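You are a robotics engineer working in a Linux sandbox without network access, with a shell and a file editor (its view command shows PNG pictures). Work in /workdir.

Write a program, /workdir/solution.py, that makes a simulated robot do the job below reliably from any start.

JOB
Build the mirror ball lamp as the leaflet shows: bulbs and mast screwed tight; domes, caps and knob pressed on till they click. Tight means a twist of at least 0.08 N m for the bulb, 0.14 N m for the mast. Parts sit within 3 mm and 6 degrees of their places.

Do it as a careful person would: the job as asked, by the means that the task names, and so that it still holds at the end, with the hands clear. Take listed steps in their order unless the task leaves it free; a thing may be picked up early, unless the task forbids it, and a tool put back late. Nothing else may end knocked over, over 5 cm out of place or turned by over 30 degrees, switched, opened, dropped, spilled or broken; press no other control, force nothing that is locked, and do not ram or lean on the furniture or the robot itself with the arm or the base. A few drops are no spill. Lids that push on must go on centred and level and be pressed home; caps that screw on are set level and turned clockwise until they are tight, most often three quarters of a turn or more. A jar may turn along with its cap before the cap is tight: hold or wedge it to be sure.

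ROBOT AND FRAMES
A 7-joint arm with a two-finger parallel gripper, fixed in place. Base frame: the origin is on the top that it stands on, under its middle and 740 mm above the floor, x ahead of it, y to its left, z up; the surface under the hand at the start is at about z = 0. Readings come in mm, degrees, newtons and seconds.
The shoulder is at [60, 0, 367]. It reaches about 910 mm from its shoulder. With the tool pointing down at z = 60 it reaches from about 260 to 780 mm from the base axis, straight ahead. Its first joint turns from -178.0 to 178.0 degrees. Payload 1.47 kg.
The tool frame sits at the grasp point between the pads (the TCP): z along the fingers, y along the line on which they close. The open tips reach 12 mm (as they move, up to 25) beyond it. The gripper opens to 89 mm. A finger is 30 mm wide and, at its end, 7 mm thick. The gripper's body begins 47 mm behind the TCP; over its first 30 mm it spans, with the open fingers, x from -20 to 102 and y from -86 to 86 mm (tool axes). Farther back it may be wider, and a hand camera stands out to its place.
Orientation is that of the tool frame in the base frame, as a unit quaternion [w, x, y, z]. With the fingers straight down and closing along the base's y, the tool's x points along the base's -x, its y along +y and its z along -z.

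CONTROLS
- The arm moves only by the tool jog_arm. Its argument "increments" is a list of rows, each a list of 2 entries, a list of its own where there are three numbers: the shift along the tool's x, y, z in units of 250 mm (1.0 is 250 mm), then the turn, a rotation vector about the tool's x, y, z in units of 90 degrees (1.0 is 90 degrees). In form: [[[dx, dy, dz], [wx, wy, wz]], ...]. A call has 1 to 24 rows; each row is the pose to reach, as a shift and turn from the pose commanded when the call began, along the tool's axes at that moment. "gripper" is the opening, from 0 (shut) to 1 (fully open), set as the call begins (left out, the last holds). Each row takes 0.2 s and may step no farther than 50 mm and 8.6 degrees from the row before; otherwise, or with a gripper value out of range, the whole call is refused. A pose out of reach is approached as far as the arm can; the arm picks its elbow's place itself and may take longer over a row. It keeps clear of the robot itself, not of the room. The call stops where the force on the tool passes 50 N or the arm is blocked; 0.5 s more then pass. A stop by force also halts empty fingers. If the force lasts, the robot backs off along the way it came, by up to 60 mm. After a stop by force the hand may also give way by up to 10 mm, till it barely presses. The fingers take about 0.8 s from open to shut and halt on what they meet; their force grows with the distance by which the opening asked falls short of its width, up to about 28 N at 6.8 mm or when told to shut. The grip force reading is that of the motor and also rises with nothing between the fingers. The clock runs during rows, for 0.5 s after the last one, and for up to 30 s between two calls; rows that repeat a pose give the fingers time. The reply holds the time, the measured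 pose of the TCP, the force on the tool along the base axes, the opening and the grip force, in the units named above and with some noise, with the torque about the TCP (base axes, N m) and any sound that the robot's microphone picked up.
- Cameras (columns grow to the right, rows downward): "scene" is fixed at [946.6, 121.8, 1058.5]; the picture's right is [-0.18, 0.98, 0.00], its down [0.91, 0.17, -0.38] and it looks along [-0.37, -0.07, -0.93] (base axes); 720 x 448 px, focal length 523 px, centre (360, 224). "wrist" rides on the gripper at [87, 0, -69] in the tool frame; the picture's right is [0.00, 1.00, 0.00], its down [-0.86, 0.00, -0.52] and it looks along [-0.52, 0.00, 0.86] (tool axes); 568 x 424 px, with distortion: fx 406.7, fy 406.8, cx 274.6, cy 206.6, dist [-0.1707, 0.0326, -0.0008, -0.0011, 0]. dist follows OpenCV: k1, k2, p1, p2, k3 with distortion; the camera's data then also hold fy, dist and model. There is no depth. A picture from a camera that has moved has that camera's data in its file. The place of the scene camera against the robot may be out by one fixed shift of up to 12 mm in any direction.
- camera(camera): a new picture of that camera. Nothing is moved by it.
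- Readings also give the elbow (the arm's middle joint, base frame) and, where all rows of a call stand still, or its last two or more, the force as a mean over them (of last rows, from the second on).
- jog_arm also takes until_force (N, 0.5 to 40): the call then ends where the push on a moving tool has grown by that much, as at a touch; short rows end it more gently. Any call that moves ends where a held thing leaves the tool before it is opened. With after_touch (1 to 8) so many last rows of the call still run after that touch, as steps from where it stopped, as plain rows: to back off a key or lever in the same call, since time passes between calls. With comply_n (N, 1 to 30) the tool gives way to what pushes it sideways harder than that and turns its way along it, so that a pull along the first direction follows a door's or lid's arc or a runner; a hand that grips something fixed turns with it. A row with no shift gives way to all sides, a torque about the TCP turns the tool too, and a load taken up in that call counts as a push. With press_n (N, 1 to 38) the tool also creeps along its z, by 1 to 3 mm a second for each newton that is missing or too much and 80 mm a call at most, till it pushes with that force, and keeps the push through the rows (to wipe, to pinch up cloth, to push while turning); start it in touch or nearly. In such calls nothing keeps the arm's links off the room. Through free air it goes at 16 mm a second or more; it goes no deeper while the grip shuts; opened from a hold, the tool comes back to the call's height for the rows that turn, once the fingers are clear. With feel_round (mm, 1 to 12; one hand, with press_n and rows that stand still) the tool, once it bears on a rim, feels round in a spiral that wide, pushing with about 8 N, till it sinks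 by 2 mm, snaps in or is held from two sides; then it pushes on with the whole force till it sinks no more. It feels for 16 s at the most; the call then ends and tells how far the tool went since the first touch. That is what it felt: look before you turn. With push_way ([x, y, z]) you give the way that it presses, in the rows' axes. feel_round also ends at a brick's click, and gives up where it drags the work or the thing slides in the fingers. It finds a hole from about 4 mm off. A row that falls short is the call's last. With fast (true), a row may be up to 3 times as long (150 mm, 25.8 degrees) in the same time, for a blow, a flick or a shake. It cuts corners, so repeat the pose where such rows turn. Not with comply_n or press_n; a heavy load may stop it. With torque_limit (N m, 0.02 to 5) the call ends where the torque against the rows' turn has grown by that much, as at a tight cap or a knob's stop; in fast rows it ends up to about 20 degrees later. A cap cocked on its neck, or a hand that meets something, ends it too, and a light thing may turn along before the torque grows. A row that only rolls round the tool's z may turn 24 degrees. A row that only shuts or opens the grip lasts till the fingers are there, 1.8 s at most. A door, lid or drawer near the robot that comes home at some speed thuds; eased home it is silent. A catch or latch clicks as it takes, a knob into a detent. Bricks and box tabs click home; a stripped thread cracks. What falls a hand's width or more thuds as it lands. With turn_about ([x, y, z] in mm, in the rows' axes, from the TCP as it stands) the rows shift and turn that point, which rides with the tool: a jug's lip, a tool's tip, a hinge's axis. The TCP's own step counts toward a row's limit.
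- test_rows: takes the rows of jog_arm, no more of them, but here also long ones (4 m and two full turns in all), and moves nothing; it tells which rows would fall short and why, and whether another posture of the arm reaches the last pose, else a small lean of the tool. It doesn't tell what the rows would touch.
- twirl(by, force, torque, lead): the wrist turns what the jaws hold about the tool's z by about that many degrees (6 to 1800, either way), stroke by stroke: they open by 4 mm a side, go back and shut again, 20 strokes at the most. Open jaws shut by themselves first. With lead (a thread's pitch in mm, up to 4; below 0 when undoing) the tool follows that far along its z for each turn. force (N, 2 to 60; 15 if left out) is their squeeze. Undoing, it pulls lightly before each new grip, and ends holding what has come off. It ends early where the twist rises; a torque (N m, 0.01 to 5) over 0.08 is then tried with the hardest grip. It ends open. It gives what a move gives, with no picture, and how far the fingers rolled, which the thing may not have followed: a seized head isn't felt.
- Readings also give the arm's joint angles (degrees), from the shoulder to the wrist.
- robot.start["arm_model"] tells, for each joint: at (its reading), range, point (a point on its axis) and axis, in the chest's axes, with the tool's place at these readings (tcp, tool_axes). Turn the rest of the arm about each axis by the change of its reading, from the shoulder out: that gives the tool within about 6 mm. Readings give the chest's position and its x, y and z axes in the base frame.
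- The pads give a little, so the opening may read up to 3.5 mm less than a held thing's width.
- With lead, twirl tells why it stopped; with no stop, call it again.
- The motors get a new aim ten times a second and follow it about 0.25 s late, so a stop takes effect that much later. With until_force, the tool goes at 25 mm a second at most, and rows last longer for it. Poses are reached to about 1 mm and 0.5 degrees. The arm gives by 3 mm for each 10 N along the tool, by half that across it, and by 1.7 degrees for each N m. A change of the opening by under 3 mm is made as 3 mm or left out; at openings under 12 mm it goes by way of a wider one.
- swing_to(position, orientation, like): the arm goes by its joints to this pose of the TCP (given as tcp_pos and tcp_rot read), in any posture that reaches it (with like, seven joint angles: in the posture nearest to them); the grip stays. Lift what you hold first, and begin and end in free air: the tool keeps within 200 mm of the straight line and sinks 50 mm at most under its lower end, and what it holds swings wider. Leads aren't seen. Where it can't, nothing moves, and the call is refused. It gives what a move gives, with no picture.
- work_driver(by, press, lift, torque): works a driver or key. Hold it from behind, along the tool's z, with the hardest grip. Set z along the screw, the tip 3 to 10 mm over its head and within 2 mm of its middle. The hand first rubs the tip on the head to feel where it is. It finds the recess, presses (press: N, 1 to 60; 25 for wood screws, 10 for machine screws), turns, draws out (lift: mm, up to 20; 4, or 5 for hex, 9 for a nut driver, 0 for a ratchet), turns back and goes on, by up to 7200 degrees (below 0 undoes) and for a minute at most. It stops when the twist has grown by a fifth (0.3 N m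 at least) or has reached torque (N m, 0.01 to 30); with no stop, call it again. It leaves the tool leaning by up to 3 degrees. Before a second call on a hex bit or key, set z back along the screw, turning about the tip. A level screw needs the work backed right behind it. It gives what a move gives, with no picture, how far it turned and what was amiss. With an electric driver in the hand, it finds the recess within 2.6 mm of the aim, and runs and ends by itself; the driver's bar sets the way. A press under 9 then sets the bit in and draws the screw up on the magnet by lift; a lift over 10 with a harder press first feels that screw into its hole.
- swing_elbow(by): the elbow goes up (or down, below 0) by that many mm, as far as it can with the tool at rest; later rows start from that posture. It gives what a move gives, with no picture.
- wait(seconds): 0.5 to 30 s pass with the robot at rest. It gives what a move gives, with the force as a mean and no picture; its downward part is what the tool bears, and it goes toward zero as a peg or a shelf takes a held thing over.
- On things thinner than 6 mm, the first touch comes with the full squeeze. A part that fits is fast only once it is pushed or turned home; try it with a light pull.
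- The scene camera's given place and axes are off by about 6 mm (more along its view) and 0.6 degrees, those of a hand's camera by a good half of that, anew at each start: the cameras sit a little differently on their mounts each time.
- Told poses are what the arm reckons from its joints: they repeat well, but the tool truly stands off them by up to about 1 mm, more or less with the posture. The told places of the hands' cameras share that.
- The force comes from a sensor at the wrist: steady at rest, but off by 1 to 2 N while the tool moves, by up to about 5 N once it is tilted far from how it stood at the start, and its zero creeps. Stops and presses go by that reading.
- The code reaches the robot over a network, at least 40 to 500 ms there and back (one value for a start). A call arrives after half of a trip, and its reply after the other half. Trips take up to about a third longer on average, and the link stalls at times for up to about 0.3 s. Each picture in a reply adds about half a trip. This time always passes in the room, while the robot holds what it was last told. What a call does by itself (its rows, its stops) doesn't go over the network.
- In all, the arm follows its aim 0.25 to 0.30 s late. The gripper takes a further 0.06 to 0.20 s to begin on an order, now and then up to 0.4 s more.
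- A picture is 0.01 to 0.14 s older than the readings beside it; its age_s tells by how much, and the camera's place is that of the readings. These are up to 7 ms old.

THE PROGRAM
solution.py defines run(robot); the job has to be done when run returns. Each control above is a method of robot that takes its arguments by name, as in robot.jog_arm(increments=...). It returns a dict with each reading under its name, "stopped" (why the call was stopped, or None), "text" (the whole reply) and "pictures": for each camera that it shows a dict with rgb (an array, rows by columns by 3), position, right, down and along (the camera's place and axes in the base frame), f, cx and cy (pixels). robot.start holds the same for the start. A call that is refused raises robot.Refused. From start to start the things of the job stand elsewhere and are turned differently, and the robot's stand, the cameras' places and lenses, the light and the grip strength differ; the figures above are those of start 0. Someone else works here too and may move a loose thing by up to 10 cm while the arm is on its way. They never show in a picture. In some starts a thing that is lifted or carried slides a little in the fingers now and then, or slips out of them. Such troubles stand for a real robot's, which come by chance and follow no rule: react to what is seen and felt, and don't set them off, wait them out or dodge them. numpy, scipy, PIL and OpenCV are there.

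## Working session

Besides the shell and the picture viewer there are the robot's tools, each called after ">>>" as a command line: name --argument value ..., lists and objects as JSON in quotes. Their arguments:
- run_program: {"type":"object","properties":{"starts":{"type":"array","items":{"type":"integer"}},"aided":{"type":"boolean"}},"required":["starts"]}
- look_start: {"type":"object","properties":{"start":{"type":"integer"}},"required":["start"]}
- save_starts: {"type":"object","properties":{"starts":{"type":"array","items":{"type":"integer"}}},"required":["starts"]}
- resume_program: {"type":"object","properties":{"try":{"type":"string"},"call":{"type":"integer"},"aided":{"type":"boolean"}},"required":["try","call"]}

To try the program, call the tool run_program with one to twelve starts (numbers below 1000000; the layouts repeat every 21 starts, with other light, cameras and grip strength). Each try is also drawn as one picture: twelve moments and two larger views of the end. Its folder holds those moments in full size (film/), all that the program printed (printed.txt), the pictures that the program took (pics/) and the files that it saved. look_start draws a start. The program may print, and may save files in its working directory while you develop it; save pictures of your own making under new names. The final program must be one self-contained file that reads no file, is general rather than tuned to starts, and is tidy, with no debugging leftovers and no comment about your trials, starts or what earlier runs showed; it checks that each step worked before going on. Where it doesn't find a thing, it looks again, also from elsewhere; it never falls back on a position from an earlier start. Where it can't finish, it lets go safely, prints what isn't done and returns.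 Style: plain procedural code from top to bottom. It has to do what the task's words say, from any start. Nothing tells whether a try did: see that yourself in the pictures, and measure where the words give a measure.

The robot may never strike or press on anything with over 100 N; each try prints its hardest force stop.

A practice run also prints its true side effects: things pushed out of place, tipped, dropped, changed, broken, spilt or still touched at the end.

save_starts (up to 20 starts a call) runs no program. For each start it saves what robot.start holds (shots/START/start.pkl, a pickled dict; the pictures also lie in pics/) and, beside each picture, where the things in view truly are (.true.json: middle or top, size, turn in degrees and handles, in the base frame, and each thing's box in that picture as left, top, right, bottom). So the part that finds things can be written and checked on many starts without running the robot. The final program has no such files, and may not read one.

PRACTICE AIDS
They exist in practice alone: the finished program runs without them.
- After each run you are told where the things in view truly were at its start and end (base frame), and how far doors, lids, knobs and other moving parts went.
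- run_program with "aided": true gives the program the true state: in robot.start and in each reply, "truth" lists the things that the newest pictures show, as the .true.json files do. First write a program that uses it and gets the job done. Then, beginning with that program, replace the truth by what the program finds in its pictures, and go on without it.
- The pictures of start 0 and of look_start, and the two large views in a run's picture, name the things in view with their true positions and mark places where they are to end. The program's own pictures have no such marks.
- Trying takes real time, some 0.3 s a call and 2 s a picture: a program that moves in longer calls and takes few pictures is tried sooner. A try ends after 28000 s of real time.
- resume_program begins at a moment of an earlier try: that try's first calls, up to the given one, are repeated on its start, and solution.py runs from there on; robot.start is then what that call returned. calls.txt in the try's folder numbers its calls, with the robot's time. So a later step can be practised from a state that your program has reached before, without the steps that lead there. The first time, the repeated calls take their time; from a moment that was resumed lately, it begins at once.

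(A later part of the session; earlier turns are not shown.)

```bash
cd /workdir && ls && wc -l src/* && cat build.sh && cat src/a_head.py src/b_parts.py
```

```text
build.sh
exp.py
exp0.py
fake.py
lib0.py
meas.py
meas2.py
mont.py
off.py
pics
runs
shots
sol.py
solution.py
src
start0
t_arm.py
t_big.py
t_det.py
t_hand.py
t_plan.py
t_shape.py
tmp
vw.py
   87 src/a_head.py
   97 src/b_parts.py
  121 src/c_arm.py
   97 src/c_room.py
  356 src/d_pictures.py
  163 src/e_finding.py
  125 src/f_motion.py
  157 src/g_looking.py
  131 src/h_planning.py
  106 src/i_handling.py
   46 src/z_dbg.py
 1486 total
#!/bin/bash
# usage: build.sh experiment-file [checkpoint]
cd /workdir
cat src/[a-y]_*.py src/z_dbg.py > sol.py
cat sol.py $1 > solution.py
if [ -n "$2" ]; then echo "CKPT = '$(base64 -w0 $2)'" >> solution.py; fi
python3 -c "import ast;ast.parse(open('solution.py').read())"
"""Builds the mirror ball lamp in the order of its leaflet.

Every part is a body of revolution. It is found by matching its outline in the pictures, stood upright where it lies,
taken from above, measured again between the fingers, and set on the lamp by sight and by feel.
Lengths are in mm, angles in degrees, forces in newtons. A pose is a 4 x 4 matrix.
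"""
import functools
import math

import cv2
import numpy as np
from scipy.sparse.csgraph import dijkstra
from scipy.spatial import ConvexHull
from scipy.spatial.transform import Rotation

UP = np.array([0.0, 0.0, 1.0])

# What the program knows about the robot and the room at the moment.
state = {}


class Trouble(Exception):
    """A step did not go as planned; the caller looks again and retries."""


# ---------------------------------------------------------------- geometry

def unit(v):
    v = np.asarray(v, float)
    return v / np.sqrt((v * v).sum(axis=-1, keepdims=True) + 1e-24)


def turn(axis, degrees):
    return Rotation.from_rotvec(unit(axis) * np.radians(degrees)).as_matrix()


def heading(degrees):
    return np.array([np.cos(np.radians(degrees)), np.sin(np.radians(degrees)), 0.0])


def pose(position, axes=np.eye(3)):
    result = np.eye(4)
    result[:3, :3], result[:3, 3] = axes, position
    return result


def axes_from(z, x=None):
    """Axes with this z, and an x as near to the given one as can be."""
    z = unit(z)
    if x is None:
        x = UP if abs(z[2]) < 0.7 else heading(0)
    x = unit(x - z * (x @ z))
    return np.array([x, z[[1, 2, 0]] * x[[2, 0, 1]] - z[[2, 0, 1]] * x[[1, 2, 0]], z]).T


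def inverse(frame):
    return pose(-frame[:3, :3].T @ frame[:3, 3], frame[:3, :3].T)


def apply(frame, points):
    return np.asarray(points, float) @ frame[:3, :3].T + frame[:3, 3]


def shifted(frame, shift):
    result = np.array(frame)
    result[..., :3, 3] += shift
    return result


def angle_between(a, b):
    return np.degrees(np.arccos(np.clip(np.sum(unit(a) * unit(b), axis=-1), -1, 1)))


def turn_vector(axes):
    return np.degrees(Rotation.from_matrix(axes).as_rotvec())


def turn_matrix(vector):
    return Rotation.from_rotvec(np.radians(vector)).as_matrix()


def swing_onto(a, b):
    """The shortest turn that takes direction a to direction b."""
    axis = np.cross(unit(a), unit(b))
    return turn(axis, angle_between(a, b)) if np.linalg.norm(axis) > 1e-9 else np.eye(3)


# ---------------------------------------------------------------- the kit

# Each part's frame has its origin in the middle of its foot and z along its axis, pointing up in the finished lamp.
# outline: (radius, height) from foot to top; grip: the heights between which the fingers may take it;
# mouth: radius of the opening in its foot; bore: (radius, height) of a hole that shows from above;
# way: the heights of its foot over the table where it meets the lamp, where the hand lets it go, and in the end.
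DOME = dict(outline=[(25, 0), (25, 60), (23.2, 66.8), (18.3, 72.2), (9.2, 74.8)], grip=(25, 60), count=1, mouth=23.2,
            way=(106, 41.5, 40.3), clicks=True)
PARTS = {
    "fuse": dict(outline=[(3.1, 0), (3.1, 32)], grip=(20, 32), count=1, colour="grey", way=(55, 40.3, 40.3)),
    "knob": dict(outline=[(10.5, 0), (10.5, 17), (9.5, 18.5)], grip=(0, 17), count=1, colour="grey", mouth=3.6,
                 way=(55, 44, 43), clicks=True),
    "fuse cap": dict(outline=[(12, 0), (12, 26.5)], grip=(0, 26), count=1, colour="orange", mouth=8.6,
                     way=(72.5, 50, 48.8), clicks=True),
    "reflector": dict(outline=[(19.4, 0), (19.4, 15)], grip=(0, 15), count=4, colour="grey", mouth=11.4,
                      bore=(11.4, 2), way=(64.5, 48, 48)),
    "bulb": dict(outline=[(3.4, 0), (6.4, 2), (6.4, 15.5), (12.6, 29), (12.6, 48), (7.8, 54.5), (3.6, 56.5)],
                 grip=(29, 48), count=4, colour="grey", way=(64.5, 55.3, 48.3)),
    "mast": dict(outline=[(15, 0), (15, 21), (7, 21), (7, 45), (3, 45), (3, 160)], grip=(24, 45), count=1,
                 colour="grey", way=(60, 51.3, 48)),
    "blue dome": dict(DOME, colour="blue"),
    "green dome": dict(DOME, colour="green"),
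    "yellow dome": dict(DOME, colour="yellow"),
    "red dome": dict(DOME, colour="red"),
    "collar": dict(outline=[(16, 0), (16, 13)], grip=(0, 13), count=1, colour="yellow", mouth=3.5, bore=(3.5, 12),
                   way=(208, 147, 92.5)),
    "ball": dict(outline=[(12, 0), (20, 4), (32.5, 15), (38.2, 27.5), (39, 38), (38.2, 47.3), (32.3, 60.5),
                          (20.3, 71.5), (10, 75), (10, 90)], grip=(76, 90), count=1, colour="grey", mouth=3.5,
                 bore=(3.5, 90), way=(208, 105, 105)),
    "top cap": dict(outline=[(8, 0), (8, 16), (7, 17.5)], grip=(0, 17), count=1, colour="purple", mouth=3.6,
                    way=(208, 198, 197), clicks=True),
}
MAST_NUT = (0, 21)

# Places on the lamp's base, in its own frame.
SOCKETS = {"blue": (-70, 55), "green": (70, 55), "yellow": (70, -55), "red": (-70, -55)}
HOLDER, SHAFT, STUD = (0, 68), (0, -68), (0, 0)
PLATE_HALF, PLATE_TOP, SOCKET_TOP = (110, 95), 40.3, 64.5

# The steps of the leaflet: which part goes where.
STEPS = ([("fuse", HOLDER), ("knob", SHAFT), ("fuse cap", HOLDER)]
         + [(kind, spot) for kind in ("reflector", "bulb") for spot in SOCKETS.values()] + [("mast", STUD)]
         + [(f"{colour} dome", spot) for colour, spot in SOCKETS.items()]
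         + [("collar", STUD), ("ball", STUD), ("top cap", STUD)])

# The wooden rack, in a frame under the fuse's hole.
RACK_HOLES = [(-61 - 58.0 * i, 0) for i in range(4)]
RACK_MIDDLE, RACK_HALF, RACK_TOP = -117.5, (142.5, 25.0), 18.0

# The leaflet leans back from its lower edge.
LEAFLET_HALF_WIDTH, LEAFLET_BACK, LEAFLET_TOP = 211.0, 149.0, 259.0


def length_of(kind):
    return PARTS[kind]["outline"][-1][1]


def radius_of(kind, height=None):
    """The part's radius at these heights (0 beyond its ends), or its largest."""
    radii, heights = np.array(PARTS[kind]["outline"], float).T
    return radii.max() if height is None else np.interp(height, heights + 1e-3 * np.arange(len(radii)), radii, 0, 0)


def grip_width(kind, grip=None):
    return 2 * radius_of(kind, np.mean(grip or PARTS[kind]["grip"]))


def grip_point(kind, frame):
    return apply(frame, UP * np.mean(PARTS[kind]["grip"]))


def middle_of(kind, frame):
    return apply(frame, [0, 0, length_of(kind) / 2])


def resting_pose(kind, spot, rise, yaw):
    """The part on the table with its middle over spot, its axis pointing to yaw and rising by that angle."""
    up, along = np.sin(np.radians(rise)), np.cos(np.radians(rise))
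    axis = heading(yaw) * along + UP * up
    outline = np.array(PARTS[kind]["outline"][2 if kind == "bulb" and 0 < rise < 45 else 0:], float)
    foot = np.array([spot[0], spot[1], 0.0]) - axis * [1, 1, 0] * length_of(kind) / 2
    return pose(foot + UP * (outline[:, 0] * along - outline[:, 1] * up).max(), axes_from(axis))


def resting_rises(kind, fallen):
    """The slopes of the axis at which a part is laid out, or may come to rest after a fall."""
    if kind == "bulb":
        return [-2, 22]
    if kind == "mast":
        return [-4.3, 90]
    if kind == "fuse":
        return [0]
    if not fallen:
        return [90, 0] if "dome" in kind else [90]
    return [90, 0] if kind == "collar" else [90, 0, -25] if kind == "ball" else [90, 0, -90]
```

```bash
cd /workdir && cat src/c_arm.py src/c_room.py
```

```text
# ---------------------------------------------------------------- the arm's kinematics and shape

# Capsules round the links: link, two ends and radius, in the chest's axes with all joints at zero.
LINK_CAPSULES = [(3, (60, 0, 60), (60, 0, 240), 62), (4, (112, -75, 293), (50, -40, 400), 55),
                 (4, (35, 0, 400), (35, 0, 470), 50), (5, (35, 0, 470), (35, -70, 560), 38),
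                 (5, (35, -70, 560), (35, -72, 635), 38), (6, (35, -50, 635), (35, 18, 635), 44),
                 (6, (-41, 0, 625), (-41, 0, 715), 42), (6, (35, 12, 635), (-41, 8, 630), 44)]


def learn_arm(model, chest):
    """Joint axes and the tool's pose with all joints at zero, from the robot's own description."""
    points, axes = np.array(model["point"], float), unit(model["axis"])
    tool = pose(model["tcp"], Rotation.from_matrix(np.array(model["tool_axes"]).T).as_matrix())
    for i in range(6, -1, -1):
        back = turn(axes[i], -model["at"][i])
        undo = pose(points[i] - back @ points[i], back)
        points[i + 1:], axes[i + 1:], tool = apply(undo, points[i + 1:]), axes[i + 1:] @ back.T, undo @ tool
    balls = [(link, *(np.add(a, t * np.subtract(b, a)) + chest), radius) for link, a, b, radius in LINK_CAPSULES
             for t in np.linspace(0, 1, int(np.linalg.norm(np.subtract(b, a)) / 45) + 2)]
    state.update(joint_points=points + chest, joint_axes=axes, tool_at_zero=shifted(tool, chest),
                 joint_range=np.array(model["range"], float), link_balls=np.array(balls))


def link_frames(joints):
    """For rows of joint angles: how each of the seven links has moved from where it is at zero."""
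    q = np.radians(joints)
    frames = np.zeros((len(q), 7, 4, 4))
    so_far = np.eye(4)
    for i in range(7):
        cross = np.cross(np.eye(3), state["joint_axes"][i])
        axes = np.eye(3) + np.sin(q[:, i, None, None]) * cross + (1 - np.cos(q[:, i, None, None])) * (cross @ cross)
        step = np.tile(np.eye(4), (len(q), 1, 1))
        step[:, :3, :3], step[:, :3, 3] = axes, state["joint_points"][i] - axes @ state["joint_points"][i]
        frames[:, i] = so_far = so_far @ step
    return frames


def tool_poses(joints):
    return link_frames(joints)[:, 6] @ state["tool_at_zero"]


def solve_joints(targets, seeds, rounds=30, settle=0.25):
    """Damped least squares from the seeds. Spare freedom keeps the elbow up and the joints off their limits."""
    q = np.array(seeds, float)
    low, high = state["joint_range"].T + np.array([[5], [-5]])
    for i in range(rounds + 1):
        frames = link_frames(q)
        tools = frames[:, 6] @ state["tool_at_zero"]
        error = np.hstack([(targets[:, :3, 3] - tools[:, :3, 3]) / 300,
                           Rotation.from_matrix(targets[:, :3, :3] @ tools[:, :3, :3].transpose(0, 2, 1)).as_rotvec()])
        if i == rounds:
            break
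        axes = np.einsum("njab,jb->nja", frames[:, :, :3, :3], state["joint_axes"])
        points = np.einsum("njab,jb->nja", frames[:, :, :3, :3], state["joint_points"]) + frames[:, :, :3, 3]
        jacobian = np.concatenate([np.cross(axes, tools[:, None, :3, 3] - points) / 300, axes], axis=2)
        wish = np.radians(np.clip(q, low + 20, high - 20) - q - q * [0, 0, 0.5, 0, 0.25, 0, 0])
        wish *= settle * (i < rounds - 6)
        rest = error - np.einsum("nja,nj->na", jacobian, wish)
        square = jacobian.transpose(0, 2, 1) @ jacobian + (0.01 if i < rounds - 8 else 0.0005) * np.eye(6)
        step = np.degrees(wish + (jacobian @ np.linalg.solve(square, rest[..., None]))[..., 0])
        q += step * np.minimum(1, 25 / (np.abs(step).max(axis=1, keepdims=True) + 1e-9))
        q[:, :6] = np.clip(q[:, :6], low[:6], high[:6])
    if settle:
        q[:, 6] = (q[:, 6] + 180) % 360 - 180
    reached = (np.abs(error).max(axis=1) < 0.002) & (q[:, 6] >= low[6]) & (q[:, 6] <= high[6])
    return q, reached


def postures(targets):
    """For each tool pose the joint angles with the elbow up, and whether they reach it."""
    wrists = targets[:, :3, 3] - 247 * targets[:, :3, 2] - state["joint_points"][0]
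    bearing, reach = np.arctan2(wrists[:, 1], wrists[:, 0]), np.hypot(wrists[:, 0], wrists[:, 1])
    seeds = np.zeros((len(targets), 7))
    seeds[:, 0], seeds[:, 1] = np.degrees(bearing), np.interp(reach, [150, 650], [-5, 60])
    seeds[:, 3] = np.interp(reach, [150, 650], [160, 60])
    outward = targets[:, 0, 2] * np.cos(bearing) + targets[:, 1, 2] * np.sin(bearing)
    seeds[:, 5] = np.degrees(np.arctan2(outward, targets[:, 2, 2])) % 360 - seeds[:, 1] - seeds[:, 3]
    local = tool_poses(seeds)[:, :3, :3].transpose(0, 2, 1) @ targets[:, :3, :3]
    seeds[:, 6] = np.degrees(np.arctan2(local[:, 1, 0] - local[:, 0, 1], local[:, 0, 0] + local[:, 1, 1]))
    return solve_joints(targets, seeds)


def posture_cost(joints):
    """Small for postures that are far from the joints' limits and from a stretched or twisted arm."""
    low, high = state["joint_range"].T
    near_limit = np.clip(30 - np.minimum(joints - low, high - joints), 0, None) / 25
    return ((near_limit ** 2).sum(axis=1) + (np.clip(np.abs(joints[:, 3] - 100) - 50, 0, None) / 15) ** 2
            + (joints[:, 2] / 70) ** 2 + (joints[:, 4] / 110) ** 2)


def tip_depth(width):
    """How far the finger tips reach beyond the TCP at this opening."""
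    return np.sqrt(55 ** 2 - (width / 2 - 9) ** 2) - 29.9


def hand_balls(width):
    """Balls (x, y, z, radius) that fill the gripper at this opening, in the tool frame."""
    tip, half = tip_depth(width), width / 2
    finger = [(x, half + 3.7, tip - 3.7, 3.9) for x in (-11.5, -6, 0, 6, 11.5)]
    finger += [(x, half + 4.2, tip - 11, 4.6) for x in (-11, -4, 4, 11)]
    finger += [(x, half + 6.5, tip - depth, 7) for x in (-9, 0, 9) for depth in (21, 32)]
    finger += [(x, half + 9, tip - 47, 11) for x in (-5, 5)]
    finger += [(0, half + 22, tip - 60, 11), (0, half + 31, tip - 78, 12), (0, half / 2 + 38, -82, 12)]
    body = [(0, y, -68, 23) for y in (9, 30)] + [(x, y, -95, 25) for x in (-5, 5) for y in (10, 28)]
    body += [(0, 13, -127, 37), (0, 44, -166, 13)] + [(-44, 7, z, 14) for z in (-92, -112)]
    one_side = np.array(finger + body, float)
    camera = [(92, 0, -79, 20), (68, 0, -100, 11), (50, 0, -113, 11)]
    return np.vstack([one_side, one_side * [1, -1, 1, 1], camera])


def place_balls(frames, balls):
    """Balls given in a frame, for many poses of that frame."""
    centres = np.einsum("nab,kb->nka", frames[:, :3, :3], balls[:, :3]) + frames[:, None, :3, 3]
    return np.concatenate([centres, np.broadcast_to(balls[:, 3:], (len(frames), len(balls), 1))], axis=2)


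def arm_balls(joints):
    frames, balls = link_frames(joints), state["link_balls"]
    return np.concatenate([place_balls(frames[:, link - 1], balls[balls[:, 0] == link, 1:]) for link in (3, 4, 5, 6)], 1)


# ---------------------------------------------------------------- the room: how far things are from the robot

FAR = 80.0  # Distances beyond this are not told apart.
LAMP_POSTS = [(spot, radius, top) for spot in SOCKETS.values() for radius, top in ((11, SOCKET_TOP), (22, 48))]
LAMP_POSTS += [(HOLDER, 8, 55), (SHAFT, 3, 55), (STUD, 3, 60), (STUD, 16, 48)]


def outside(beyond):
    """The distance to a solid, from how far a point lies beyond each of its faces."""
    return np.linalg.norm(np.maximum(beyond, 0), axis=-1) + np.minimum(beyond.max(axis=-1), 0)


def to_box(points, middle, half):
    return outside(np.abs(points - middle) - half)


def to_post(points, spot, radius, top):
    return outside(np.column_stack([np.linalg.norm(points[:, :2] - spot, axis=1) - radius, points[:, 2] - top]))


def distance_to(kind, points):
    """From points in a thing's own frame to its surface; below 0 inside."""
    if kind == "lamp":
        return np.min([to_box(points, (0, 0, 0), (*PLATE_HALF, PLATE_TOP))] + [to_post(points, *post) for post in LAMP_POSTS], 0)
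    if kind == "rack":
        return to_box(points, (RACK_MIDDLE, 0, 0), (*RACK_HALF, RACK_TOP))
    if kind == "leaflet":
        face = points @ unit([0, -LEAFLET_TOP, LEAFLET_BACK])
        return np.maximum(to_box(points, (0, 100, 0), (LEAFLET_HALF_WIDTH, 100, LEAFLET_TOP)), face) - 3
    corners = np.array([(0, 0)] + PARTS[kind]["outline"] + [(0, length_of(kind))], float)
    spots, sides = np.column_stack([np.hypot(points[:, 0], points[:, 1]), points[:, 2]]), np.diff(corners, axis=0)
    offsets = spots[:, None] - corners[:-1]
    along = np.clip((offsets * sides).sum(axis=2) / (sides ** 2).sum(axis=1), 0, 1)
    distance = np.linalg.norm(offsets - along[..., None] * sides, axis=2).min(axis=1)
    return np.where(spots[:, 0] < radius_of(kind, spots[:, 1]), -distance, distance)


def bounds_of(kind):
    """A ball round the thing, in its own frame."""
    if kind in PARTS:
        return np.array([0, 0, length_of(kind) / 2]), np.hypot(length_of(kind) / 2, radius_of(kind))
    return {"lamp": ([0, 0, 20], 150), "rack": ([RACK_MIDDLE, 0, 0], 146), "leaflet": ([0, 100, 130], 270)}[kind]


def part_balls(kind):
    """Balls along a part's axis that fill it, in its own frame."""
    heights = np.linspace(0.5, length_of(kind) - 0.5, int(length_of(kind) / 9) + 2)
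    radii = radius_of(kind, heights)
    if kind == "ball":
        return np.array([(0, 0, 38, 39), (0, 0, 82, 12)], float)
    inset = np.minimum(0.6 * radii, length_of(kind) / 2)
    return np.column_stack([0 * heights, 0 * heights, np.clip(heights, inset, length_of(kind) - inset), radii])


def obstacles(skip=()):
    return [thing for thing in state["things"] if thing["pose"] is not None and thing is not state["held"]
            and not any(thing is other for other in skip)]


def clearance(balls, things, table=True):
    """For each row of balls the least gap to these things and the table."""
    centres, radii = balls[..., :3].reshape(-1, 3), balls[..., 3].ravel()
    gaps = np.minimum(centres[:, 2] - radii, FAR) if table else np.full(len(radii), FAR)
    for thing in things:
        middle, size = bounds_of(thing["kind"])
        near = np.linalg.norm(centres - apply(thing["pose"], middle), axis=1) - size - radii < gaps
        local = apply(inverse(thing["pose"]), centres[near])
        gaps[near] = np.minimum(gaps[near], distance_to(thing["kind"], local) - radii[near])
    return gaps.reshape(balls.shape[:-1]).min(axis=-1)


def stand_clearance(balls):
    """The same for the robot's own stand and column."""
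    centres = balls[..., :3].reshape(-1, 3)
    distance = np.min([to_box(centres, (-20, 35, 80), (152, 177, 21)), to_post(centres, (0, 0), 102, 70),
                       to_post(centres, (0, 0), 85, 450), to_post(centres, (-130, 170), 30, 2000)], axis=0)
    return (distance.reshape(balls.shape[:-1]) - balls[..., 3]).min(axis=-1)


def loaded_hand():
    """Balls that fill the hand and what it holds, in the tool frame."""
    balls = hand_balls(state["width"])
    if state["held"]:
        balls = np.vstack([balls, place_balls(state["in_hand"][None], part_balls(state["held"]["kind"]))[0]])
    return balls


def posture_clearance(joints):
    """How free the whole robot stands at these joint angles. Until the leaflet is found, it may be anywhere."""
    hand = place_balls(tool_poses(joints), loaded_hand())
    balls = np.concatenate([hand, arm_balls(joints)], axis=1)
    gaps = np.minimum(clearance(balls, obstacles()), stand_clearance(hand))
    if state["leaflet"]["pose"] is None:
        gaps = np.minimum(gaps, (balls[..., 2] - balls[..., 3]).min(axis=1) - LEAFLET_TOP)
    return gaps
```

```bash
cd /workdir && cat src/d_pictures.py
```

```text
# ---------------------------------------------------------------- pictures

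TABLE_TINT = np.array([0.19, -0.20])
# Hue (degrees in the plane of log red/green and log blue/green), its spread, and the least saturation.
HUES = {"red": (-3, 28, 0.25), "orange": (-48, 17, 0.5), "yellow": (-82, 17, 0.36), "green": (-145, 40, 0.18),
        "blue": (120, 32, 0.24), "purple": (62, 28, 0.3), "tan": (-52, 24, 0.17)}


def ramp(value, low, high):
    return np.clip((value - low) / (high - low), 0, 1)


def told_camera(picture):
    axes = np.column_stack([picture["right"], picture["down"], picture["along"]])
    return pose(picture["position"], Rotation.from_matrix(axes).as_matrix())


def log_tints(picture):
    """Per pixel: log brightness, log red/green and log blue/green."""
    logs = np.log(cv2.GaussianBlur(picture["rgb"].astype(np.float32), (0, 0), 0.8) + 4)
    return np.dstack([logs.mean(axis=2), logs[..., 0] - logs[..., 1], logs[..., 2] - logs[..., 1]])


def colour_cast(pictures):
    """How far a camera's colours are off, judged by the table, which is the commonest warm colour."""
    tints = np.vstack([log_tints(picture)[::2, ::2].reshape(-1, 3) for picture in pictures])
    warm = tints[(tints[:, 0] > 3.8) & (tints[:, 0] < 5.35) & (tints[:, 1] - tints[:, 2] > 0.22), 1:]
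    counts, reds, blues = np.histogram2d(*warm.T, bins=60, range=[[-0.3, 0.9], [-0.9, 0.3]])
    i, j = np.unravel_index(cv2.GaussianBlur(counts, (0, 0), 1.5).argmax(), counts.shape)
    return np.median(warm[np.hypot(warm[:, 0] - reds[i], warm[:, 1] - blues[j]) < 0.1], axis=0) - TABLE_TINT


def make_view(picture, camera, balls):
    """A picture made ready for matching. Pixels that the given balls (the robot) cover are marked as hidden."""
    view = dict(pose=told_camera(picture), rgb=picture["rgb"], dist=picture.get("dist", np.zeros(5)),
                lens=np.array([[picture["f"], 0, picture["cx"]], [0, picture.get("fy", picture["f"]), picture["cy"]],
                               [0, 0, 1.0]]))
    if camera == "wrist":
        view["tool"] = view["pose"] @ inverse(state["told_mount"])
        view["pose"] = view["tool"] @ state["camera_mount"]
    light, red, blue = np.moveaxis(log_tints(picture) - np.r_[0, state["cast"][camera]].astype(np.float32), 2, 0)
    hue, saturation = np.degrees(np.arctan2(blue, red)), np.hypot(red, blue)
    warmth = (red * TABLE_TINT[0] + blue * TABLE_TINT[1]) / (TABLE_TINT @ TABLE_TINT)
    colours = {name: ramp(np.abs((hue - middle + 180) % 360 - 180), spread * 1.2, spread * 0.7)
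               * ramp(saturation, least * 0.7, least * 1.2) * ramp(light, 2.2, 2.8)
               for name, (middle, spread, least) in HUES.items()}
    colours["grey"] = ramp(warmth, 0.75, 0.4) * ramp(saturation, 0.45, 0.3) * ramp(light, 2.9, 3.5)
    colours["table"] = ramp(np.hypot(red - TABLE_TINT[0], blue - TABLE_TINT[1]), 0.16, 0.1) * ramp(light, 3.0, 3.4)
    colours["paper"] = ramp(warmth, 1.0, 0.75) * ramp(saturation, 0.4, 0.3) * ramp(light, 4.1, 4.6)
    tan = colours["tan"] * ramp(saturation, 0.7, 0.55) + 1e-4
    around = cv2.blur(light * tan, (121, 121)) / cv2.blur(tan, (121, 121))
    colours["wood"] = tan * ramp(light - around, 0.06, 0.2)
    view["colours"] = {name: colour.astype(np.float32) for name, colour in colours.items()}

    logs = np.log(cv2.GaussianBlur(picture["rgb"].astype(np.float32), (0, 0), 0.7) + 40)
    view["shades"] = logs @ np.array([[0.33, 0.34, 0.33], [1.6, -1.6, 0], [0.8, 0.8, -1.6]], np.float32).T
    dx, dy = (cv2.Sobel(view["shades"], cv2.CV_32F, *order, scale=1 / 8) for order in ((1, 0), (0, 1)))
    xx, xy, yy = (cv2.GaussianBlur((a * b).sum(axis=2), (0, 0), 0.9) for a, b in ((dx, dx), (dx, dy), (dy, dy)))
    view["noise"] = np.sqrt(np.median((xx + yy)[light > 3.8])) if (light > 3.8).any() else 0.01
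    view["grain"] = np.dstack([xx - yy, 2 * xy]) / (xx + yy + 0.02 ** 2 + (2 * view["noise"]) ** 2)[..., None]
    view["hidden"] = cover(view, balls)
    return view


def project(view, points):
    """Pixels of these points. Those behind the camera or far off to its side land outside the picture."""
    local = (np.asarray(points, float) - view["pose"][:3, 3]) @ view["pose"][:3, :3]
    depth = np.maximum(local[..., 2], 1e-3)
    x, y = local[..., 0] / depth, local[..., 1] / depth
    k1, k2, p1, p2, k3 = view["dist"]
    square = np.minimum(x * x + y * y, 2.0)
    radial = 1 + square * (k1 + square * (k2 + square * k3))
    bent = np.stack([x * radial + 2 * p1 * x * y + p2 * (square + 2 * x * x),
                     y * radial + 2 * p2 * x * y + p1 * (square + 2 * y * y)], axis=-1)
    return np.clip(bent * view["lens"].diagonal()[:2] + view["lens"][:2, 2], -5000, 5000)


def pixel_size(view, point):
    return np.linalg.norm(point - view["pose"][:3, 3], axis=-1) / view["lens"][0, 0]


def cover(view, balls):
    """The mask of the pixels that these balls cover."""
    mask = np.zeros(view["rgb"].shape[:2], np.uint8)
    depths = (balls[:, :3] - view["pose"][:3, 3]) @ view["pose"][:3, 2]
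    for pixel, radius, depth in zip(project(view, balls[:, :3]), balls[:, 3], depths):
        if depth > 3 * radius:
            cv2.circle(mask, (round(pixel[0]), round(pixel[1])), round(radius * view["lens"][0, 0] / depth + 2), 1, -1)
    return mask.astype(bool)


def sample(image, pixels):
    """The nearest pixels' values; those of the border outside the picture."""
    pixels = np.rint(pixels).astype(int)
    return image[np.clip(pixels[..., 1], 0, image.shape[0] - 1), np.clip(pixels[..., 0], 0, image.shape[1] - 1)]


def shown(view, pixels, hidden=None):
    height, width = view["rgb"].shape[:2]
    inside = (pixels[..., 0] > 2) & (pixels[..., 0] < width - 3) & (pixels[..., 1] > 2) & (pixels[..., 1] < height - 3)
    return inside & ~sample(view["hidden"] if hidden is None else hidden, pixels)


# ---------------------------------------------------------------- what things look like

LAMP_CIRCLES = [(31.15, PLATE_TOP), (25.1, PLATE_TOP), (11.15, SOCKET_TOP), (7, SOCKET_TOP - 0.7)]


def circle(middle, radius, count):
    angles = np.arange(count) * 2 * np.pi / count
    spokes = np.column_stack([np.cos(angles), np.sin(angles), np.zeros(count)])
    return np.asarray(middle, float) + radius * spokes, np.cross(UP, spokes)


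def polygon(corners, spacing):
    points, tangents = [], []
    for a, b in zip(np.array(corners, float), np.roll(corners, -1, axis=0)):
        count = int(np.linalg.norm(b - a) / spacing)
        points.append(a + (np.arange(count)[:, None] + 0.5) / count * (b - a))
        tangents.append(np.tile(unit(b - a), (count, 1)))
    return np.vstack(points), np.vstack(tangents)


def block(middle, half, top, foot=0.0):
    """Points along the upper and lower edges of a box."""
    corners = np.array([(-1, -1), (1, -1), (1, 1), (-1, 1)]) * half + middle
    return np.vstack([polygon(np.c_[corners, [height] * 4], 24)[0] for height in (foot, top)]
                     + [np.c_[corners, [height] * 4] for height in (foot, top)])


def pieces_of(kind):
    """Convex pieces that make up a thing, each as points in the thing's frame."""
    if kind == "lamp":
        return [block((0, 0), PLATE_HALF, PLATE_TOP)] + [
            np.vstack([circle((*spot, height), radius, 12)[0] for height in (PLATE_TOP, top)])
            for spot, radius, top in LAMP_POSTS]
    if kind == "rack":
        return [block((RACK_MIDDLE, 0), RACK_HALF, RACK_TOP)]
    if kind == "leaflet":
        top = np.linspace((-LEAFLET_HALF_WIDTH, LEAFLET_BACK, LEAFLET_TOP), (LEAFLET_HALF_WIDTH, LEAFLET_BACK, LEAFLET_TOP), 20)
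        return [np.vstack([block((0, 90), (LEAFLET_HALF_WIDTH, 90), 0), top])]
    if kind == "stand":
        return [block((-20, 35), (152, 177), 100, 60)] + [
            np.vstack([circle((0, 0, height), radius, 24)[0] for height in heights])
            for radius, heights in ((102, (0, 60)), (70, (100, 300)))]
    rings = [circle((0, 0, height), radius, 20)[0] for radius, height in PARTS[kind]["outline"]]
    return [np.vstack(pair) for pair in zip(rings, rings[1:])]


def silhouettes(view, things, margin=1):
    """The mask of the pixels that these things cover, and so many more round them."""
    mask = np.zeros(view["rgb"].shape[:2], np.uint8)
    for thing in things:
        for piece in pieces_of(thing["kind"]):
            points = apply(thing["pose"], piece)
            points = points[(points - view["pose"][:3, 3]) @ view["pose"][:3, 2] > 15]
            if len(points) > 2:
                cv2.fillConvexPoly(mask, cv2.convexHull(np.rint(project(view, points)).astype(np.int32)), 1)
    return cv2.dilate(mask, np.ones((2 * margin + 1,) * 2)) > 0


@functools.cache
def part_edges(kind, slant, distance, spacing):
    """The edges that a part shows, in its own frame: points, tangents and points just inside.

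    The eye is on the side of x, at this distance from the part's middle and this angle from its axis.
    """
    part, eye = PARTS[kind], turn([0, 1, 0], slant) @ UP * distance + UP * length_of(kind) / 2
    profile = np.array([(0, 0)] + part["outline"] + [(0, length_of(kind))], float)
    steps = np.diff(profile, axis=0)
    normals = unit(steps[:, ::-1] * [1, -1])
    distance = max(eye[0], 1e-6)
    rows = []  # radius, height, angle, tangent (outward, round, up), normal (outward, up)
    for i, (radius, height) in enumerate(profile[1:-1]):
        before, after = normals[i], normals[i + 1]
        if before[0] * after[1] - before[1] * after[0] > 0:
            count = int(2 * np.pi * radius / spacing) + 1
            angles = np.arange(count) * 2 * np.pi / count
            faces = [n[0] * (distance * np.cos(angles) - radius) + n[1] * (eye[2] - height) > 0 for n in (before, after)]
            keep = faces[0] | faces[1] if before @ after < 0.5 else faces[0] ^ faces[1]
            rows += [(radius, height, angle, 0, 1, 0, *unit(before + after)) for angle in angles[keep]]
    for start, step, normal in zip(profile, steps, normals):
        if normal[0] > 0.2:
            cosine = (start[0] - normal[1] * (eye[2] - start[1]) / normal[0]) / distance
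            count = round(np.hypot(*step) / spacing) if abs(cosine) < 1 else 0
            rows += [(*(start + step * (k + 0.5) / count), side * np.arccos(cosine), -normal[1], 0, normal[0], *normal)
                     for k in range(count) for side in (-1, 1)]
    radius, height, angle, t_out, t_round, t_up, n_out, n_up = np.array(rows).T[..., None]
    spokes = np.hstack([np.cos(angle), np.sin(angle), 0 * angle])
    points, tangents = radius * spokes + height * UP, t_out * spokes + t_round * np.cross(UP, spokes) + t_up * UP
    inner = points - (0.22 * radius + 1) * (n_out * spokes + n_up * UP)
    path = points[:, None] + unit(eye - points)[:, None] * np.array([2, 4, 7, 11, 16, 23, 32, 45])[:, None]
    keep = (np.hypot(path[..., 0], path[..., 1]) > radius_of(kind, path[..., 2]) - 0.8).all(axis=1)
    points, tangents = points[keep], tangents[keep]
    hole = (part.get("mouth"), 0) if eye[2] < 0 else part.get("bore") if eye[2] > length_of(kind) else None
    if hole and hole[0]:
        rim, rim_tangents = circle([0, 0, hole[1]], hole[0], int(2 * np.pi * hole[0] / spacing) + 4)
        top = rim + (eye - rim) * (length_of(kind) - hole[1]) / (eye[2] - hole[1]) * (hole[1] > 0)
        keep = np.hypot(top[:, 0], top[:, 1]) < radius_of(kind) - 1
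        points, tangents = np.vstack([points, rim[keep]]), np.vstack([tangents, rim_tangents[keep]])
    return points, tangents, inner


def edges_of(kind, frame, view, spacing):
    """In the base frame: edge points, their tangents, and points that should have the thing's colour."""
    if kind == "lamp":
        lines = [circle((x, y, height), radius, int(6.3 * radius / spacing)) for x, y in SOCKETS.values()
                 for radius, height in LAMP_CIRCLES]
        inner = np.zeros((0, 3))
    elif kind == "rack":
        corners = np.array([(-1, -1), (1, -1), (1, 1), (-1, 1)]) * RACK_HALF + [RACK_MIDDLE, 0]
        lines = [polygon(np.c_[corners, [RACK_TOP] * 4], spacing * 2)]
        lines += [circle((x, y, RACK_TOP), 7.6, int(60 / spacing)) for x, y in RACK_HOLES]
        inner = (lines[0][0] - [RACK_MIDDLE, 0, 0]) * [0.95, 0.7, 1] + [RACK_MIDDLE, 0, 0]
    elif kind == "leaflet":
        half, middle = LEAFLET_HALF_WIDTH, np.array([0, LEAFLET_BACK, LEAFLET_TOP]) / 2
        lines = [polygon([(-half, 0, 0), (half, 0, 0), (half, *middle[1:] * 2), (-half, *middle[1:] * 2)], spacing * 3)]
        inner = (lines[0][0] - middle) * 0.96 + middle
    else:
        x, y, z = (view["pose"][:3, 3] - middle_of(kind, frame)) @ frame[:3, :3]
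        side = max(math.hypot(x, y), 1e-9)
        slant, distance = math.degrees(math.atan2(side, z)), math.hypot(side, z)
        points, tangents, inner = part_edges(kind, 2 * round(slant / 2), 1.07 ** round(math.log(distance, 1.07)), spacing)
        frame = frame @ pose([0, 0, 0], [[x / side, -y / side, 0], [y / side, x / side, 0], [0, 0, 1]])
        lines = [(points, tangents)]
    points, tangents = (np.vstack(column) for column in zip(*lines))
    return apply(frame, points), tangents @ frame[:3, :3].T, apply(frame, inner)


def colour_map(view, kind):
    return view["colours"][PARTS[kind]["colour"] if kind in PARTS else "wood" if kind == "rack" else "paper"]


def edge_pixels(view, points, tangents):
    pixels = project(view, points)
    along = unit(project(view, points + 0.3 * tangents) - pixels)
    return pixels, np.column_stack([along[:, 1], -along[:, 0]])


def doubled(normals):
    """Directions with their angles doubled, as the grain map holds them."""
    return np.column_stack([normals[:, 0] ** 2 - normals[:, 1] ** 2, 2 * normals[:, 0] * normals[:, 1]])


# ---------------------------------------------------------------- fitting a pose to the edges

def edge_offsets(view, points, tangents, reach, hidden=None):
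    """For the visible points: the point, its normal in the picture, the pixels to the nearest clear edge, a weight."""
    pixels, normals = edge_pixels(view, points, tangents)
    seen = shown(view, pixels, hidden)
    points, pixels, normals = points[seen], pixels[seen], normals[seen]
    if not len(points):
        return points, normals, np.zeros(0), np.zeros(0)
    steps = np.arange(-reach - 1.5, reach + 1.6, 0.25)
    lines = (pixels[:, None] + normals[:, None] * steps[:, None]).astype(np.float32)
    shades = cv2.remap(view["shades"], lines[..., 0], lines[..., 1], cv2.INTER_LINEAR, borderMode=cv2.BORDER_REPLICATE)
    slope, steps = np.linalg.norm(shades[:, 4:] - shades[:, :-4], axis=2), steps[2:-2]
    peaks = (slope >= np.roll(slope, 1, axis=1)) & (slope >= np.roll(slope, -1, axis=1)) & (np.abs(steps) <= reach)
    best = (np.sqrt(slope) * peaks * np.exp(-0.5 * (steps / reach) ** 2)).argmax(axis=1)
    strength = (slope * peaks)[np.arange(len(best)), best]
    share = np.clip(slope - 0.7 * strength[:, None], 0, None) * (np.abs(steps - steps[best, None]) < 1.1)
    offsets = (share * steps).sum(axis=1) / (share.sum(axis=1) + 1e-9)
    facing = ramp((sample(view["grain"], pixels + normals * offsets[:, None]) * doubled(normals)).sum(axis=1), 0, 0.6)
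    return points, normals, offsets, facing * ramp(strength, 1.5 * view["noise"], 1.5 * view["noise"] + 0.04)


def likeness(view, kind, frame, hidden=None):
    """How well the picture shows this thing there: (edges, colour, share of it in view), each up to 1."""
    points, tangents, inner = edges_of(kind, frame, view, 1.5)
    _, _, offsets, weights = edge_offsets(view, points, tangents, 2.5, hidden)
    if len(offsets) < 8:
        return 0.0, 0.0, 0.0
    slack = 0.8 + 0.3 / pixel_size(view, frame[:3, 3])
    inner = project(view, inner)
    inner = inner[shown(view, inner, hidden)]
    return (np.mean(weights * np.exp(-0.5 * (offsets / slack) ** 2)),
            sample(colour_map(view, kind), inner).mean() if len(inner) else 1.0, len(offsets) / len(points))


def ring_offsets(view, frame, reach, hidden):
    """The same for the middle lines of the lamp's coloured rings, which can be told from much farther off."""
    rows = []
    for colour, spot in SOCKETS.items():
        points, tangents = circle((*spot, PLATE_TOP), 28.15, 60)
        points = apply(frame, points)
        pixels, normals = edge_pixels(view, points, tangents @ frame[:3, :3].T)
        seen = shown(view, pixels, hidden)
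        half_band = 2.85 / pixel_size(view, points[0])
        steps = np.linspace(-1, 1, 41) * (reach + half_band + 1)
        band = sample(view["colours"][colour], pixels[seen, None] + normals[seen, None] * steps[:, None])
        width = band.sum(axis=1) * (steps[1] - steps[0]) / (2 * half_band)
        rows.append((points[seen], normals[seen], band @ steps / (band.sum(axis=1) + 1e-6),
                     ramp(width, 0.3, 0.7) * ramp(width, 2.0, 1.6)))
    return [np.concatenate(column) for column in zip(*rows)]


def offsets_of(view, kind, frame, reach, hidden=None):
    if kind == "lamp" and reach > 3:
        return ring_offsets(view, frame, reach, hidden)
    return edge_offsets(view, *edges_of(kind, frame, view, 1.5)[:2], reach, hidden)


def nudged(frame, twist):
    """The frame shifted (mm) and turned (degrees) in its own axes."""
    return frame @ pose(twist[:3], turn_matrix(twist[3:]))


def edge_motion(view, points, normals, frame):
    """The pixels by which the edge points move along their normals for each unit of a twist in this frame."""
    axes = frame[:3, :3].T[:, None]
    moves = np.concatenate([axes + 0 * points, np.radians(np.cross(axes, points - frame[:3, 3]))])
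    return ((project(view, points + 0.1 * moves) - project(view, points)) * normals).sum(axis=2).T / 0.1


def robust_step(motion, offsets, weights, reach, moved, spread):
    """The change of the unknowns that brings the model onto the edges, held back by how far they may stray."""
    step, prior = np.zeros(len(spread)), np.diag(1 / np.square(spread))
    for scale in (reach, reach / 2, reach / 3, reach / 4):
        trust = weights / (1 + ((offsets - motion @ step) / scale) ** 2) ** 2 * 0.5
        step = np.linalg.solve(motion.T @ (motion * trust[:, None]) + prior,
                               motion.T @ (offsets * trust) - prior @ moved)
    return step


def fit_pose(views, kind, frame, spread, pivot=None, reach=4, masks=None):
    """The pose near frame that fits the pictures. spread: how far it may stray, in the axes of pivot."""
    if pivot is None:
        pivot = pose(middle_of(kind, frame) if kind in PARTS else frame[:3, 3])
    local, moved = inverse(pivot) @ frame, np.zeros(6)
    for reach in (reach, 0.7 * reach + 0.6, 0.4 * reach + 1.2, 2, 2):
        rows = []
        for view, hidden in zip(views, masks or [None] * len(views)):
            points, normals, offsets, weights = offsets_of(view, kind, frame, reach, hidden)
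            rows.append((edge_motion(view, points, normals, shifted(pivot, pivot[:3, :3] @ moved[:3])), offsets, weights))
        moved += robust_step(*(np.concatenate(column) for column in zip(*rows)), reach, moved, spread)
        frame = nudged(pivot, moved) @ local
    return frame


def calibrate(views, lamp):
    """Corrects the place of the hand's camera on its mount, from pictures of the lamp. Gives the lamp's pose."""
    spread = np.array([4, 4, 4, 0.6, 0.6, 0.6, 10, 10, 1, 0.15, 0.15, 4])
    first_mount, first_lamp, moved = state["camera_mount"], lamp, np.zeros(12)
    for reach in (14, 12, 9, 6, 4, 2.5, 2, 2):
        rows = []
        for view in views:
            points, normals, offsets, weights = offsets_of(view, "lamp", lamp, reach)
            motion = [-edge_motion(view, points, normals, view["pose"]), edge_motion(view, points, normals, lamp)]
            rows.append((np.hstack(motion), offsets, weights))
        moved += robust_step(*(np.concatenate(column) for column in zip(*rows)), reach, moved, spread)
        state["camera_mount"], lamp = nudged(first_mount, moved[:6]), nudged(first_lamp, moved[6:])
        for view in views:
            view["pose"] = view["tool"] @ state["camera_mount"]
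    return lamp
```

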